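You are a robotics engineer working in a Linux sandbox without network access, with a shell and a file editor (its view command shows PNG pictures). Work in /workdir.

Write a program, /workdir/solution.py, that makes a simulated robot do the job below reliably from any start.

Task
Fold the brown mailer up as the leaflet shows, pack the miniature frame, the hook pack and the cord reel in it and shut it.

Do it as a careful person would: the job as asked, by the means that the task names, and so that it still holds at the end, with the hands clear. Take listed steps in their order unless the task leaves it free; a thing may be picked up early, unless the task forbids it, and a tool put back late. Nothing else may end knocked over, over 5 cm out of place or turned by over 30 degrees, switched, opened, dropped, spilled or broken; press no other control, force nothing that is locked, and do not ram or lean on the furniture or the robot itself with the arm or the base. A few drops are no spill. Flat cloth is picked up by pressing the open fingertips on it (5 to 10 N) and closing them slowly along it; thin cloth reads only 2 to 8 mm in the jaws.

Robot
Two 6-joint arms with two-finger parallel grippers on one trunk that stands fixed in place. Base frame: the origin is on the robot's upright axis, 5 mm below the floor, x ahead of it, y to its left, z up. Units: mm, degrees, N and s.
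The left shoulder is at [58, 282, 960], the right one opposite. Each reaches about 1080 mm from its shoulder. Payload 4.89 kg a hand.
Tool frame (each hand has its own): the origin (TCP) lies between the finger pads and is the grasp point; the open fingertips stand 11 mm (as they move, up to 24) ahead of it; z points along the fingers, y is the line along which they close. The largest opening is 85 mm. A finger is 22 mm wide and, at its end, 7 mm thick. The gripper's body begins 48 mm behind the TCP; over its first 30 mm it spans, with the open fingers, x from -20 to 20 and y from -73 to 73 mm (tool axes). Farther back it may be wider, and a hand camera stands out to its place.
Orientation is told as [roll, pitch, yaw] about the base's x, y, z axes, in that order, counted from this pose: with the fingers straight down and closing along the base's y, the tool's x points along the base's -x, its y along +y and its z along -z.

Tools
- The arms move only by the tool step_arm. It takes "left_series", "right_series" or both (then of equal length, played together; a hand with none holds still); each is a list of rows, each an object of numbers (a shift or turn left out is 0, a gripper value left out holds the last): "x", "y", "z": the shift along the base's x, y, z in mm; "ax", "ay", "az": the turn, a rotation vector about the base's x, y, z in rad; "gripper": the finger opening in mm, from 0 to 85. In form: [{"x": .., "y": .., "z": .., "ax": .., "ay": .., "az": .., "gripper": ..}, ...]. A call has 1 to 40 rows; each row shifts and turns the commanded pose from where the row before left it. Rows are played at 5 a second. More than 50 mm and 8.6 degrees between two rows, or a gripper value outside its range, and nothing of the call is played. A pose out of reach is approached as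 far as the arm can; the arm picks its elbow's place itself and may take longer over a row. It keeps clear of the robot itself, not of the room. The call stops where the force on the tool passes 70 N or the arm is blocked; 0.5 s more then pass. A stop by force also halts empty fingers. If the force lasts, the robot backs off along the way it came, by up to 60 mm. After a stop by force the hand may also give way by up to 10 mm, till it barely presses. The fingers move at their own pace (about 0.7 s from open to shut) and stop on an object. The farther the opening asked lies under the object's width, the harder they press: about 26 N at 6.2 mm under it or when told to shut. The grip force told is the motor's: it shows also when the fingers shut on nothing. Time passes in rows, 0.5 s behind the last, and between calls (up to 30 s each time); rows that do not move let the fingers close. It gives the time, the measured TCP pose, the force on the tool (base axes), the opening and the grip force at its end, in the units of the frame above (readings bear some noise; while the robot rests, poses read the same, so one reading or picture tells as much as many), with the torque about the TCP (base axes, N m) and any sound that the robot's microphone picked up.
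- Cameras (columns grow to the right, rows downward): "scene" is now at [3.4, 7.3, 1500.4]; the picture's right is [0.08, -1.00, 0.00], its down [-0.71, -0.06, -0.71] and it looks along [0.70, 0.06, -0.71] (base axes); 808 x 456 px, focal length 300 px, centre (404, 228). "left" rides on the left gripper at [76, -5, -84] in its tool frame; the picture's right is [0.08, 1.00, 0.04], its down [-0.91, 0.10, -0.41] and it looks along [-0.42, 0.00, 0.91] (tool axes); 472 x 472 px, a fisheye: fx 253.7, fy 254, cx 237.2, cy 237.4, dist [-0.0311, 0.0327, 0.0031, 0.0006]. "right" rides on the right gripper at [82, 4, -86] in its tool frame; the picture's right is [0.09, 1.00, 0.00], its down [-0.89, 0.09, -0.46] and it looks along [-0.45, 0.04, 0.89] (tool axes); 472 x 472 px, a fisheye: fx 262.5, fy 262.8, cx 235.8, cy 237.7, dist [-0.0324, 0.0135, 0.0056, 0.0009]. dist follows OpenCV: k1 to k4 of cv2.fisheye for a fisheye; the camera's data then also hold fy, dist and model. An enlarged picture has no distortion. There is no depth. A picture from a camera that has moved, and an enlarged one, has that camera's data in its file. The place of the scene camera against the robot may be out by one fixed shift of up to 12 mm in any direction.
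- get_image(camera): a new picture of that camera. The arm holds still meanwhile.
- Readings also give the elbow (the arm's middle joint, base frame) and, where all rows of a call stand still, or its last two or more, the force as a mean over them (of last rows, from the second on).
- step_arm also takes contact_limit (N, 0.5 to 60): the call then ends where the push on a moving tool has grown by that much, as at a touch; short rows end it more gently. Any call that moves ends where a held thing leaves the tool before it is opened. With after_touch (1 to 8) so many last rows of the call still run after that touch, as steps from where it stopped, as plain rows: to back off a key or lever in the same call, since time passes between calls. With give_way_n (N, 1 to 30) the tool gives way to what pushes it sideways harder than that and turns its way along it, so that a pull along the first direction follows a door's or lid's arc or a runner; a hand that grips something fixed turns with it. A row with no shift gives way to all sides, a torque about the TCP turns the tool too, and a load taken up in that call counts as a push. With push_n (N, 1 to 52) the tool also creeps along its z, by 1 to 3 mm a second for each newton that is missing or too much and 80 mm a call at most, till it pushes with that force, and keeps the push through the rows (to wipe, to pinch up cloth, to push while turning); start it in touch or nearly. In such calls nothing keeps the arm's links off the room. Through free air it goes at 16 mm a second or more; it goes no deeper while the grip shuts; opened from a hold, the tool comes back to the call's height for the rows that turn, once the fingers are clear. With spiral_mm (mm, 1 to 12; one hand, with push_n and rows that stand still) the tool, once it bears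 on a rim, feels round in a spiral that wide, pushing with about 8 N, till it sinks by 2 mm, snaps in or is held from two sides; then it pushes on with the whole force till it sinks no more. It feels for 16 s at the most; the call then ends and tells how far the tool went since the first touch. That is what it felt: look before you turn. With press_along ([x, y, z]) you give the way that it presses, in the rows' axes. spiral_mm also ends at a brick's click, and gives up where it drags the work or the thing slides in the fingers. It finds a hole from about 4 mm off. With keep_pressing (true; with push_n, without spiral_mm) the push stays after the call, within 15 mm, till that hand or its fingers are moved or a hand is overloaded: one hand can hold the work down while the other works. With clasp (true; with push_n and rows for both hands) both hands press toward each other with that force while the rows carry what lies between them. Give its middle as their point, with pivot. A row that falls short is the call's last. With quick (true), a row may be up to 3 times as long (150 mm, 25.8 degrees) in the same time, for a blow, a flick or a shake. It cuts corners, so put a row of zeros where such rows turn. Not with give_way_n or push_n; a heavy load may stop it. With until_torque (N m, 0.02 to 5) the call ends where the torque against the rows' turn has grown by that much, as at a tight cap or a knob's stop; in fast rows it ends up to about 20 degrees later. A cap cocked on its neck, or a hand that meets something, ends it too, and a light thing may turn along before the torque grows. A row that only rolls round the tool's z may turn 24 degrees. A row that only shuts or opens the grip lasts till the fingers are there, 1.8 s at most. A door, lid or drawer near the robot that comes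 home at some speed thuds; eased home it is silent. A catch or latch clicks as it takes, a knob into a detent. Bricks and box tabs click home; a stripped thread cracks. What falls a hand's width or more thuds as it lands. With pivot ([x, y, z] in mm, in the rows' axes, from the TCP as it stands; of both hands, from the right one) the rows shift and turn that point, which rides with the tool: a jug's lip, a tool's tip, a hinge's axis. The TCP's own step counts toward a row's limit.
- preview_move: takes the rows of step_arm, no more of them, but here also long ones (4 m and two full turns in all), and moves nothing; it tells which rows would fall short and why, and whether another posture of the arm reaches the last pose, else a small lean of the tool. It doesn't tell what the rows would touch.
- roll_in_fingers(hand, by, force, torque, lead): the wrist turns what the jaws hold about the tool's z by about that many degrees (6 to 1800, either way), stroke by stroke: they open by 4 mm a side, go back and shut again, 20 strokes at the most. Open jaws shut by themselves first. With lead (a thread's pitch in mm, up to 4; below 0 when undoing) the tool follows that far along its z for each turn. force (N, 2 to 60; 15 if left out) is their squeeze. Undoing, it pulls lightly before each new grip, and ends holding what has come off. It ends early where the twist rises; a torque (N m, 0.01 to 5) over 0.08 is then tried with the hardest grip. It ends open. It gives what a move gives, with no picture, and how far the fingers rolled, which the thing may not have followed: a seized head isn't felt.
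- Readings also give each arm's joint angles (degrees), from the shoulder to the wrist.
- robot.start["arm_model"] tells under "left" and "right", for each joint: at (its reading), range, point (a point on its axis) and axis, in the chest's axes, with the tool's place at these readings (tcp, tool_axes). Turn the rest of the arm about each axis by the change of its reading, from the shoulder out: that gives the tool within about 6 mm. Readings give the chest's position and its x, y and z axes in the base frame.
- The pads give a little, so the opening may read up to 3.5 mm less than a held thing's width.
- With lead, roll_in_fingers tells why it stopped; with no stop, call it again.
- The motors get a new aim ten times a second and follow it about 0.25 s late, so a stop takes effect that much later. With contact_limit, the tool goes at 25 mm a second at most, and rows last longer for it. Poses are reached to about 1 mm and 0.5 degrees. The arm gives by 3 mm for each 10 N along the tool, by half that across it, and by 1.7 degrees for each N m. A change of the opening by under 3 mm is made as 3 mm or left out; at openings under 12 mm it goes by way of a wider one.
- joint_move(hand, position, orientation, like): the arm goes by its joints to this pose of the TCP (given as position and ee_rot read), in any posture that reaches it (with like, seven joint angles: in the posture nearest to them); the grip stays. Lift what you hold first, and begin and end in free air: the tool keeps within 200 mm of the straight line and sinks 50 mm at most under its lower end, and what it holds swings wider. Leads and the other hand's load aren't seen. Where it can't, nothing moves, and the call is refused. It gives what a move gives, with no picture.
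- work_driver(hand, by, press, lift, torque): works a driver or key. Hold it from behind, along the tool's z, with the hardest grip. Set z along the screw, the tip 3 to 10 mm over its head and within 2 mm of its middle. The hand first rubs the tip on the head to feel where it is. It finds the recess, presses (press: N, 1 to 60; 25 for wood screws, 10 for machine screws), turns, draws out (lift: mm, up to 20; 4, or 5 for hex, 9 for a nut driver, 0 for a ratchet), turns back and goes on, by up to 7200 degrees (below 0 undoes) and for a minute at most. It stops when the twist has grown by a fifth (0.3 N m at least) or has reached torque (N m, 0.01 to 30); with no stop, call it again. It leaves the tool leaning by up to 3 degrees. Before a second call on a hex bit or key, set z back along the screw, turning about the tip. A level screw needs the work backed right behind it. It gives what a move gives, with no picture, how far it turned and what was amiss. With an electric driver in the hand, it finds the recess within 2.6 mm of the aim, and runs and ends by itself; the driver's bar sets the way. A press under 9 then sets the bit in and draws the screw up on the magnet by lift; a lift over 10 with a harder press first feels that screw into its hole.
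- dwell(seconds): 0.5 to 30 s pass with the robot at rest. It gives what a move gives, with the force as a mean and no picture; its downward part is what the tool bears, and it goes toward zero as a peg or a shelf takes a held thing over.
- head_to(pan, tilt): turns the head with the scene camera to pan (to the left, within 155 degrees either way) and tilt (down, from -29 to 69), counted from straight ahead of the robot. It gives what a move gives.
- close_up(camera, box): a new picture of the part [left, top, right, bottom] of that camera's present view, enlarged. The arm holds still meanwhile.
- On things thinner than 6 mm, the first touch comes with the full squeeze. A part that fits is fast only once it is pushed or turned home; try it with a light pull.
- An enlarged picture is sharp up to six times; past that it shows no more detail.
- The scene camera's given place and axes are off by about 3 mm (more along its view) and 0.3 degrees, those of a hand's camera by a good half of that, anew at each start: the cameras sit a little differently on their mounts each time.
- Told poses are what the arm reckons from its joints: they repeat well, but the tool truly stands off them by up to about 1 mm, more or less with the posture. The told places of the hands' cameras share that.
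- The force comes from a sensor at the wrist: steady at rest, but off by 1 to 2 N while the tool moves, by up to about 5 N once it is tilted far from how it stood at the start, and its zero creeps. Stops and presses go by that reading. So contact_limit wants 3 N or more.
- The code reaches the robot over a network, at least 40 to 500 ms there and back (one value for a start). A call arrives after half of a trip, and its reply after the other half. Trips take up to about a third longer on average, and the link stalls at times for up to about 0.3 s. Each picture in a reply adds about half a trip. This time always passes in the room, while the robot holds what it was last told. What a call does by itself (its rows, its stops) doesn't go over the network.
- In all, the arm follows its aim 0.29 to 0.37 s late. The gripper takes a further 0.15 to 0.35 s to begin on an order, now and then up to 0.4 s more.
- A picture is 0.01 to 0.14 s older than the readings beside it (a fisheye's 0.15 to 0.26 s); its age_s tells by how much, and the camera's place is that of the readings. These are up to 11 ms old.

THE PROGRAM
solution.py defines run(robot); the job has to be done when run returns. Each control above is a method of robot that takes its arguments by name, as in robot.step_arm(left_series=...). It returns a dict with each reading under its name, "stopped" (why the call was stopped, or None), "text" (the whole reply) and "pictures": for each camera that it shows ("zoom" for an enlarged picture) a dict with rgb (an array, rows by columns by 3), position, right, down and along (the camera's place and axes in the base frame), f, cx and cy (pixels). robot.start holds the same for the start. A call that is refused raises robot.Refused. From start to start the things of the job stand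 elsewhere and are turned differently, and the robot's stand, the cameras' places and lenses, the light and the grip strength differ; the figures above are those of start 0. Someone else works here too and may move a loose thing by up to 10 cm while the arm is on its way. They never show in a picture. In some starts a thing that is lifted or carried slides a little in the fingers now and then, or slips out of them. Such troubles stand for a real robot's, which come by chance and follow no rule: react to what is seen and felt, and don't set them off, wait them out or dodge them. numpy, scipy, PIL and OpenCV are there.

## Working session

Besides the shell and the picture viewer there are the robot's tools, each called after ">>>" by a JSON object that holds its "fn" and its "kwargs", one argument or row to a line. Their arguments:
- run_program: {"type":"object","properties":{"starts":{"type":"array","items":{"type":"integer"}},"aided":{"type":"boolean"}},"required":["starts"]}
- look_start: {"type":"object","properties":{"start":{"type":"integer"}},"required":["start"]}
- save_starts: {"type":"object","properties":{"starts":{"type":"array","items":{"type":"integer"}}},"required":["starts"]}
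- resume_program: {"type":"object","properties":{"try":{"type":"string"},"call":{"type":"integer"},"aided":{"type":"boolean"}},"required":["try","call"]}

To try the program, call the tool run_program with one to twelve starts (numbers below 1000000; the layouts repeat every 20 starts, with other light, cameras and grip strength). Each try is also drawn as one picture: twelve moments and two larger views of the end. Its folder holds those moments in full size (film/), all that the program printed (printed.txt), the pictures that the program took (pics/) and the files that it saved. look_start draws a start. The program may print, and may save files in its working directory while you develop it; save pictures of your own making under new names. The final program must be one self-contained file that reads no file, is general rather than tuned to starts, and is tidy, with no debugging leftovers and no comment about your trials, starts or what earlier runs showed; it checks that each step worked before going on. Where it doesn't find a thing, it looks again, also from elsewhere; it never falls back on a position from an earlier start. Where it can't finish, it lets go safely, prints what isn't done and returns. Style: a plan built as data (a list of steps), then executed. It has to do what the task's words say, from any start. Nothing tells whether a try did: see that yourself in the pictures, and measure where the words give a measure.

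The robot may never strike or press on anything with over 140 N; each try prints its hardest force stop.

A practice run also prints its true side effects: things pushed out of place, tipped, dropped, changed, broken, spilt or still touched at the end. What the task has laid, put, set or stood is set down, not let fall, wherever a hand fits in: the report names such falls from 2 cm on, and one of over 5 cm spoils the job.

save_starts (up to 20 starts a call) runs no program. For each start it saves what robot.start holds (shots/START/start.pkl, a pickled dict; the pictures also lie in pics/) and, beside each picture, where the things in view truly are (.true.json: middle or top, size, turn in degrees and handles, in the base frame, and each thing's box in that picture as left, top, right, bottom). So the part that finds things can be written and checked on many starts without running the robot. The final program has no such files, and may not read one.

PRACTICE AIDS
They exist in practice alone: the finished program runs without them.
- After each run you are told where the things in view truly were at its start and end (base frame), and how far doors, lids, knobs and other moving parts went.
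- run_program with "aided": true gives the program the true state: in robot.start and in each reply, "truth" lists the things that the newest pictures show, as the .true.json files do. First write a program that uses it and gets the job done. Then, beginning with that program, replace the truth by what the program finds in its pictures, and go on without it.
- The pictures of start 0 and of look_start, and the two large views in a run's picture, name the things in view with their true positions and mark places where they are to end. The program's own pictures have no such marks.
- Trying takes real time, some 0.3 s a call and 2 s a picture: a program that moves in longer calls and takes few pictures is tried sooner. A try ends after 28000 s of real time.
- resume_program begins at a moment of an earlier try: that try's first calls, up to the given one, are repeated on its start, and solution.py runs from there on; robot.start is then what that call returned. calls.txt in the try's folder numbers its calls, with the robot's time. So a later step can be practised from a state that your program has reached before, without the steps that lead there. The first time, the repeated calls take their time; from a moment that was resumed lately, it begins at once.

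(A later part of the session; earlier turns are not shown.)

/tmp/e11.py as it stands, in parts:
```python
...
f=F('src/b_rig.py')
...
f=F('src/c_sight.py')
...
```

View /workdir/dev/inside_049.png

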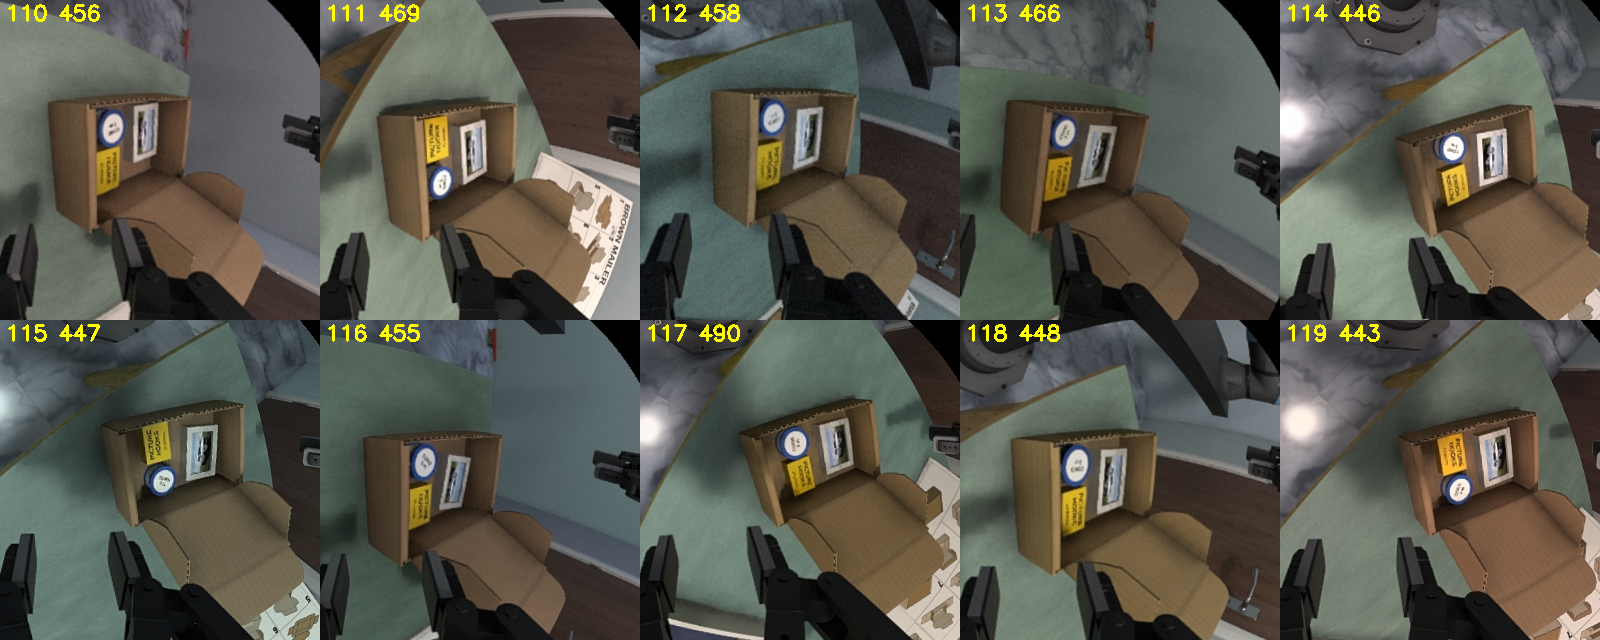

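View /workdir/dev/ends_049.png

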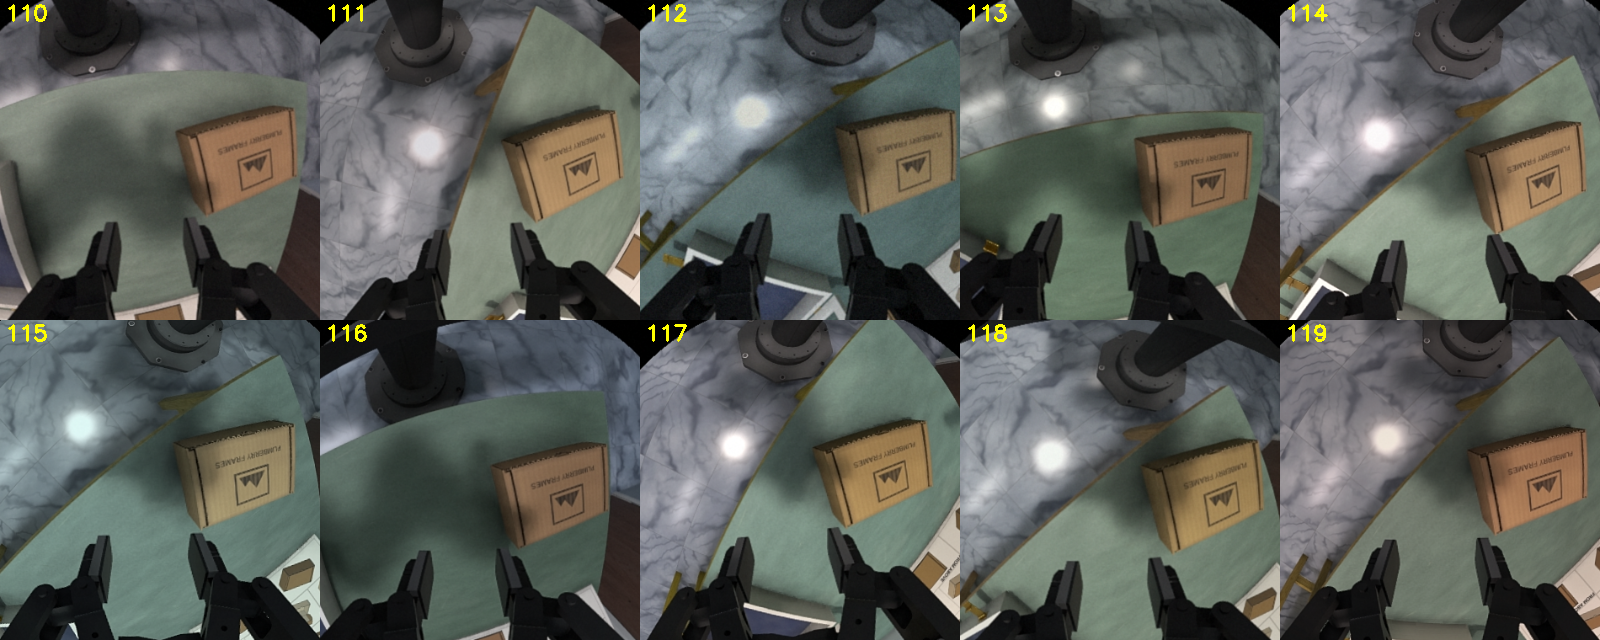

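View /workdir/runs/049_start117/film.png

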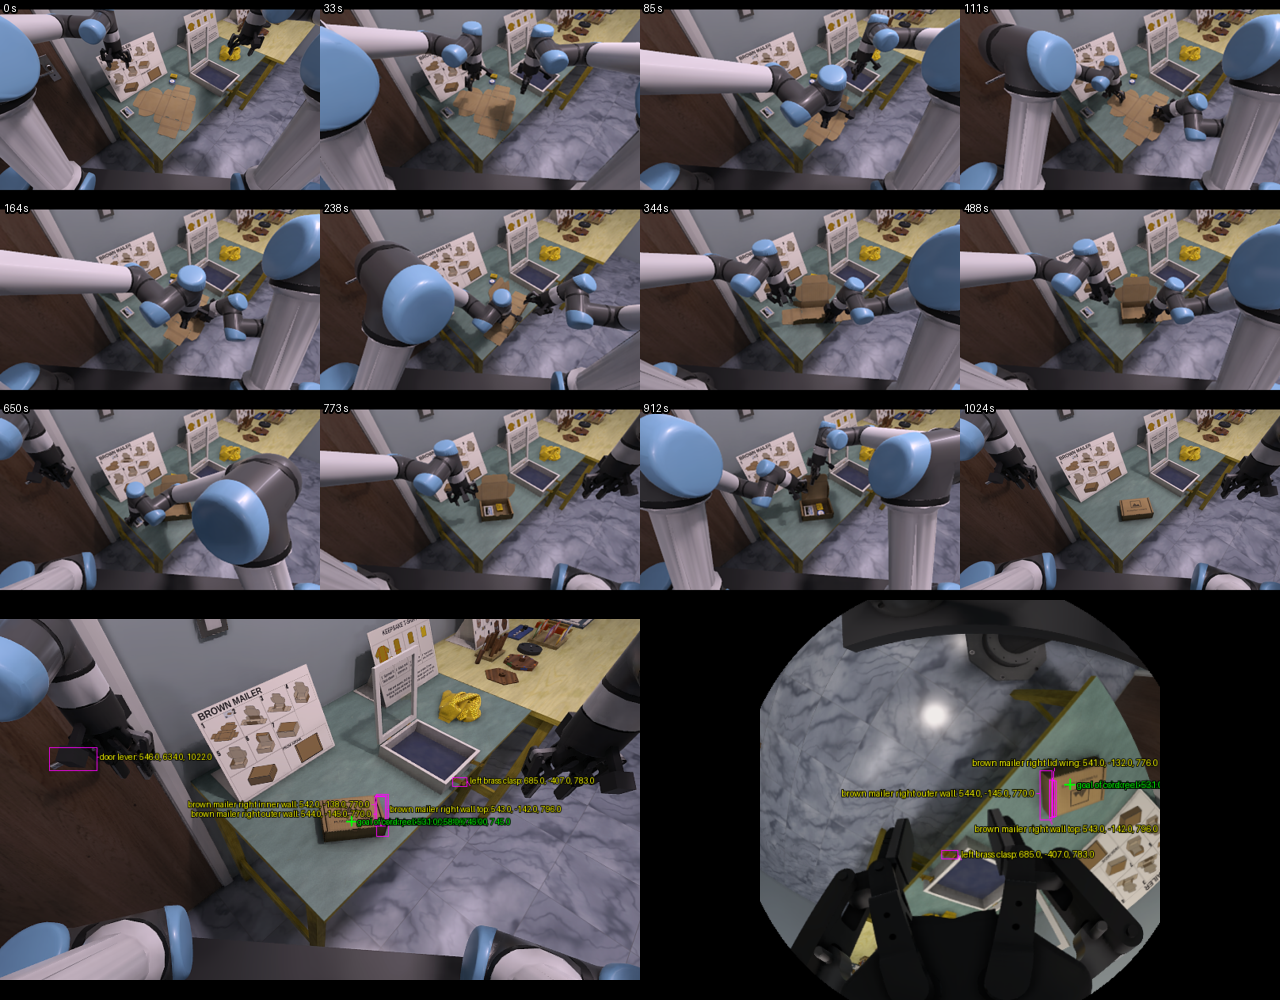

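```bash
cd /workdir; cat > dev/diff.py <<'EOF'
import glob,cv2,numpy as np
T=[]
for d in sorted(glob.glob('/workdir/runs/04[89]*')):
    fs=sorted(glob.glob(d+'/film/*.png')); a,b=cv2.imread(fs[0]),cv2.imread(fs[-1])
    ga,gb=(cv2.cvtColor(x,cv2.COLOR_BGR2GRAY) for x in(a,b)); h,w=ga.shape
    im=np.dstack([gb,gb,ga])[:int(h*.75),int(w*.22):int(w*.82)]
    im=cv2.resize(im,(384,270)); cv2.putText(im,d.split('start')[-1],(5,260),0,0.7,(0,255,255),2); T.append(im)
cv2.imwrite('/workdir/dev/diff_final.png',np.vstack([np.hstack(T[i:i+5]) for i in range(0,20,5)]))
EOF
python3 dev/diff.py; ls runs/049_start110/pics/*right.png | sed 's/.*\///;s/_right.png//' | tr '\n' ' '; echo; ls runs/049_start117/pics/*.png | sed 's/.*\///;s/.png//' | grep -B8 zoom | tail -9 | tr '\n' ' '
```

```text
000 008 018 023 028 036 063 068 075 113 127 135 141 152 160 168 179 191 200 208 219 230 238 253 271 280 289 296 311 329 337 357 361 364 378 382 385 399 403 410 421 429 437 447 456 461 472 497 
320_left 321_right 328_left 329_right 332_left 340_left 341_right 344_scene 345_zoom 
```

View /workdir/dev/diff_final.png

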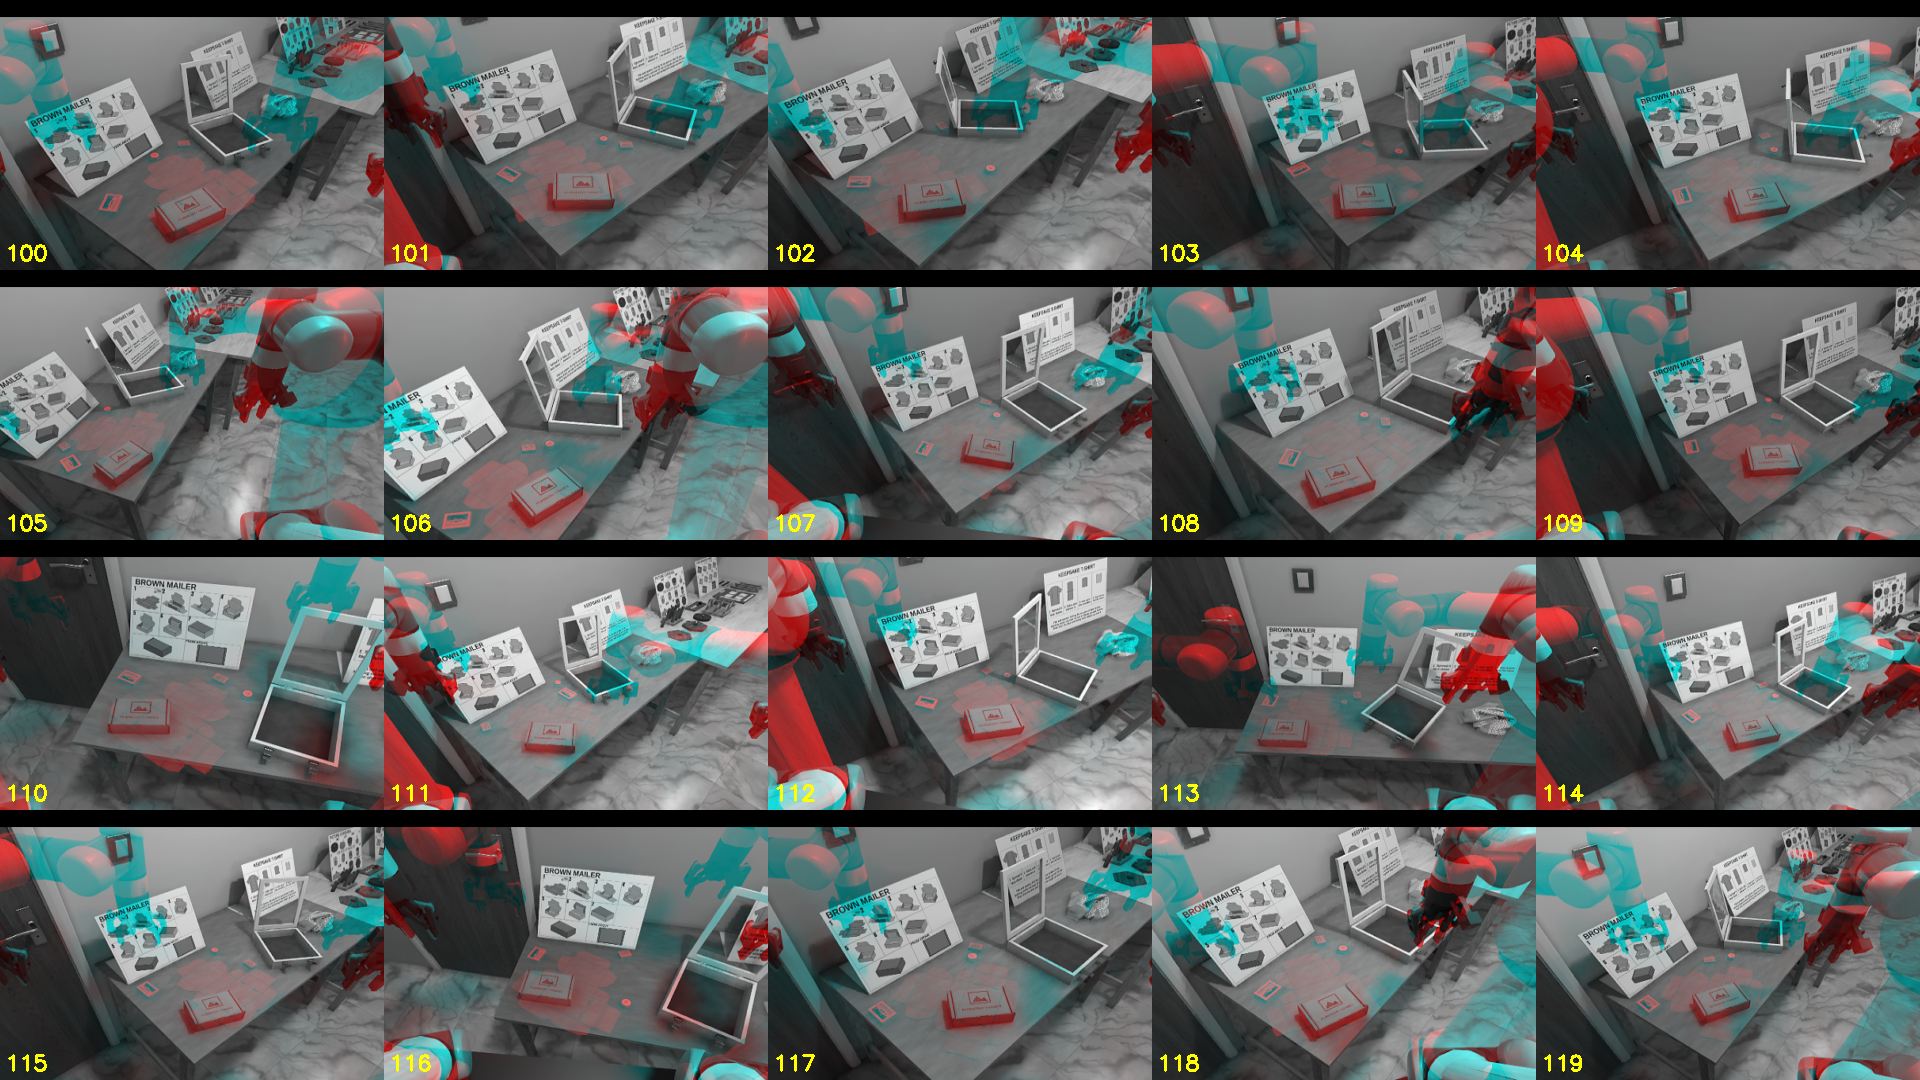

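```bash
cd /workdir; cat > dev/two.py <<'EOF'
import glob,cv2,numpy as np
def L(f,w=320):
    im=cv2.resize(cv2.imread(f),(w,320)); cv2.putText(im,f.split('/')[-1][:-4],(5,20),0,0.6,(0,255,255),2); return im
p='/workdir/runs/049_start110/pics/'
a=np.hstack([L(p+f'{n}_right.png') for n in (253,271,280,289,296)])
p='/workdir/runs/049_start117/pics/'
z=sorted(glob.glob(p+'*zoom.png'))
b=np.hstack([L(z[0],480),L(p+'332_left.png'),L(p+'340_left.png'),L(z[1],480)])
cv2.imwrite('/workdir/dev/two_049.png',np.vstack([a,b]))
EOF
python3 dev/two.py; cmp solution.py runs/049_start119/solution.py && cmp solution.py runs/048_start100/solution.py && echo same; grep -nE "open\(|pickle|truth|print\(|import " solution.py; grep -nEi "start [0-9]|run [0-9]|trial run|earlier|debug|TODO" solution.py; grep -nE "^\s*#" solution.py
```

```text
same
7:import re
8:from collections import namedtuple
9:from itertools import product
10:from operator import itemgetter
12:import cv2
13:import numpy as np
14:from scipy.ndimage import distance_transform_edt
15:from scipy.optimize import least_squares
16:from scipy.spatial import cKDTree
17:from scipy.spatial.transform import Rotation
1642:                print(f"Taking the {hand} hand off: {trouble}")
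1671:            print(f"Trying to {plan[0].goal}: {trouble}")
1676:        print("The mailer is not finished. Not done: " + ", ".join(step.goal for step in plan) + ".")
23:# A hand's pose: the point midway between the fingertips, the tool's axes and the opening.
83:# --- Moving the hands -------------------------------------------------------------------------------------------------
165:# --- Seeing -----------------------------------------------------------------------------------------------------------
167:# The blank, in its own frame: x to its right, y toward the lid, z up from the table.
174:# A panel lies toward +y of its crease, which is its x axis; the crease has a place and a turn on the parent.
492:# The things to pack: rough length, width and height, and whether they are round.
551:# --- Holding and folding ----------------------------------------------------------------------------------------------
602:# How a hand keeps the mailer still.
604:# What the other hand does meanwhile, and the crease angles that this leaves. Afterwards its camera, turned to the
605:# bearing "look", must not show the angles of a miss, and the measured creases must have their least angles.
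983:# --- Judging moves before they are made -------------------------------------------------------------------------------
1152:# --- The plan ---------------------------------------------------------------------------------------------------------
1279:# --- Doing the job ----------------------------------------------------------------------------------------------------
1287:# How an item is taken: the hand, the camera's bearing from the item's length, the lean toward the camera,
1288:# the lane: past the open lid's left (-1) or right (1), or over it (0), and how high it is carried there.
```

View /workdir/dev/two_049.png

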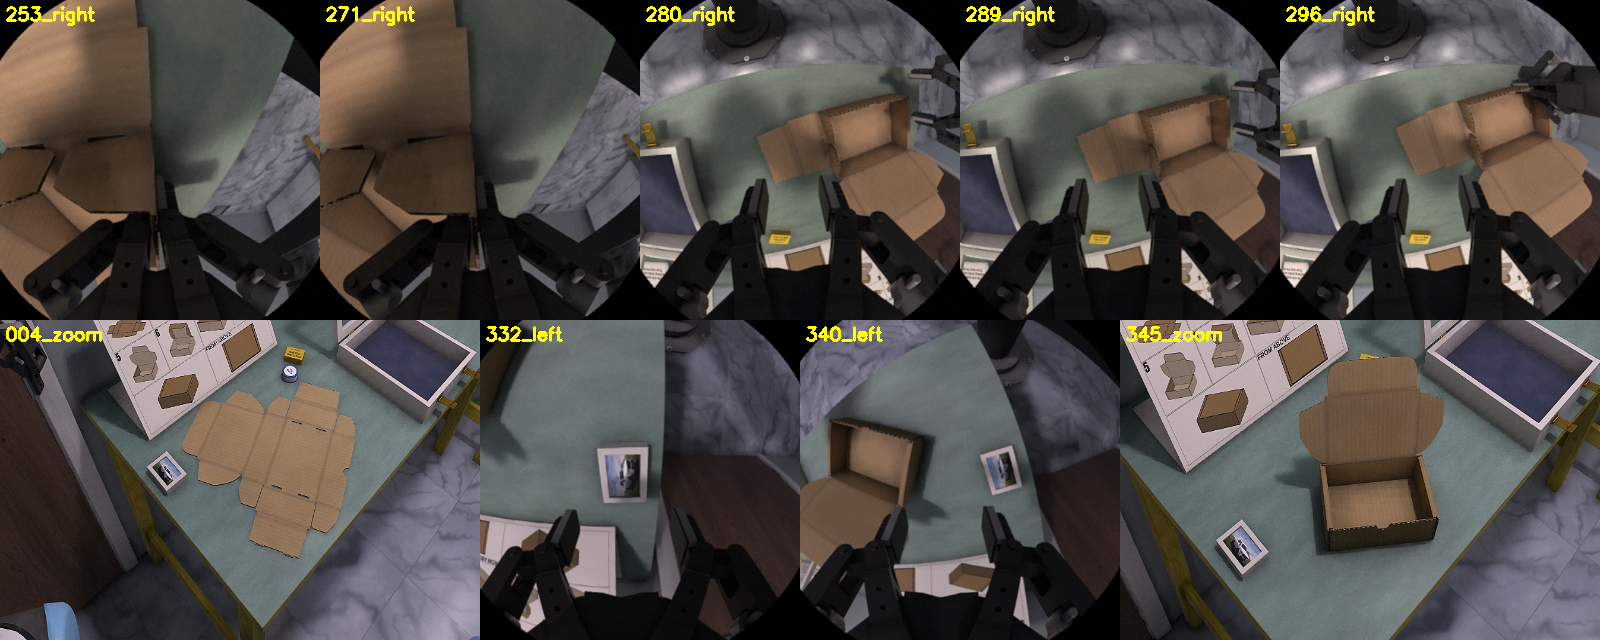

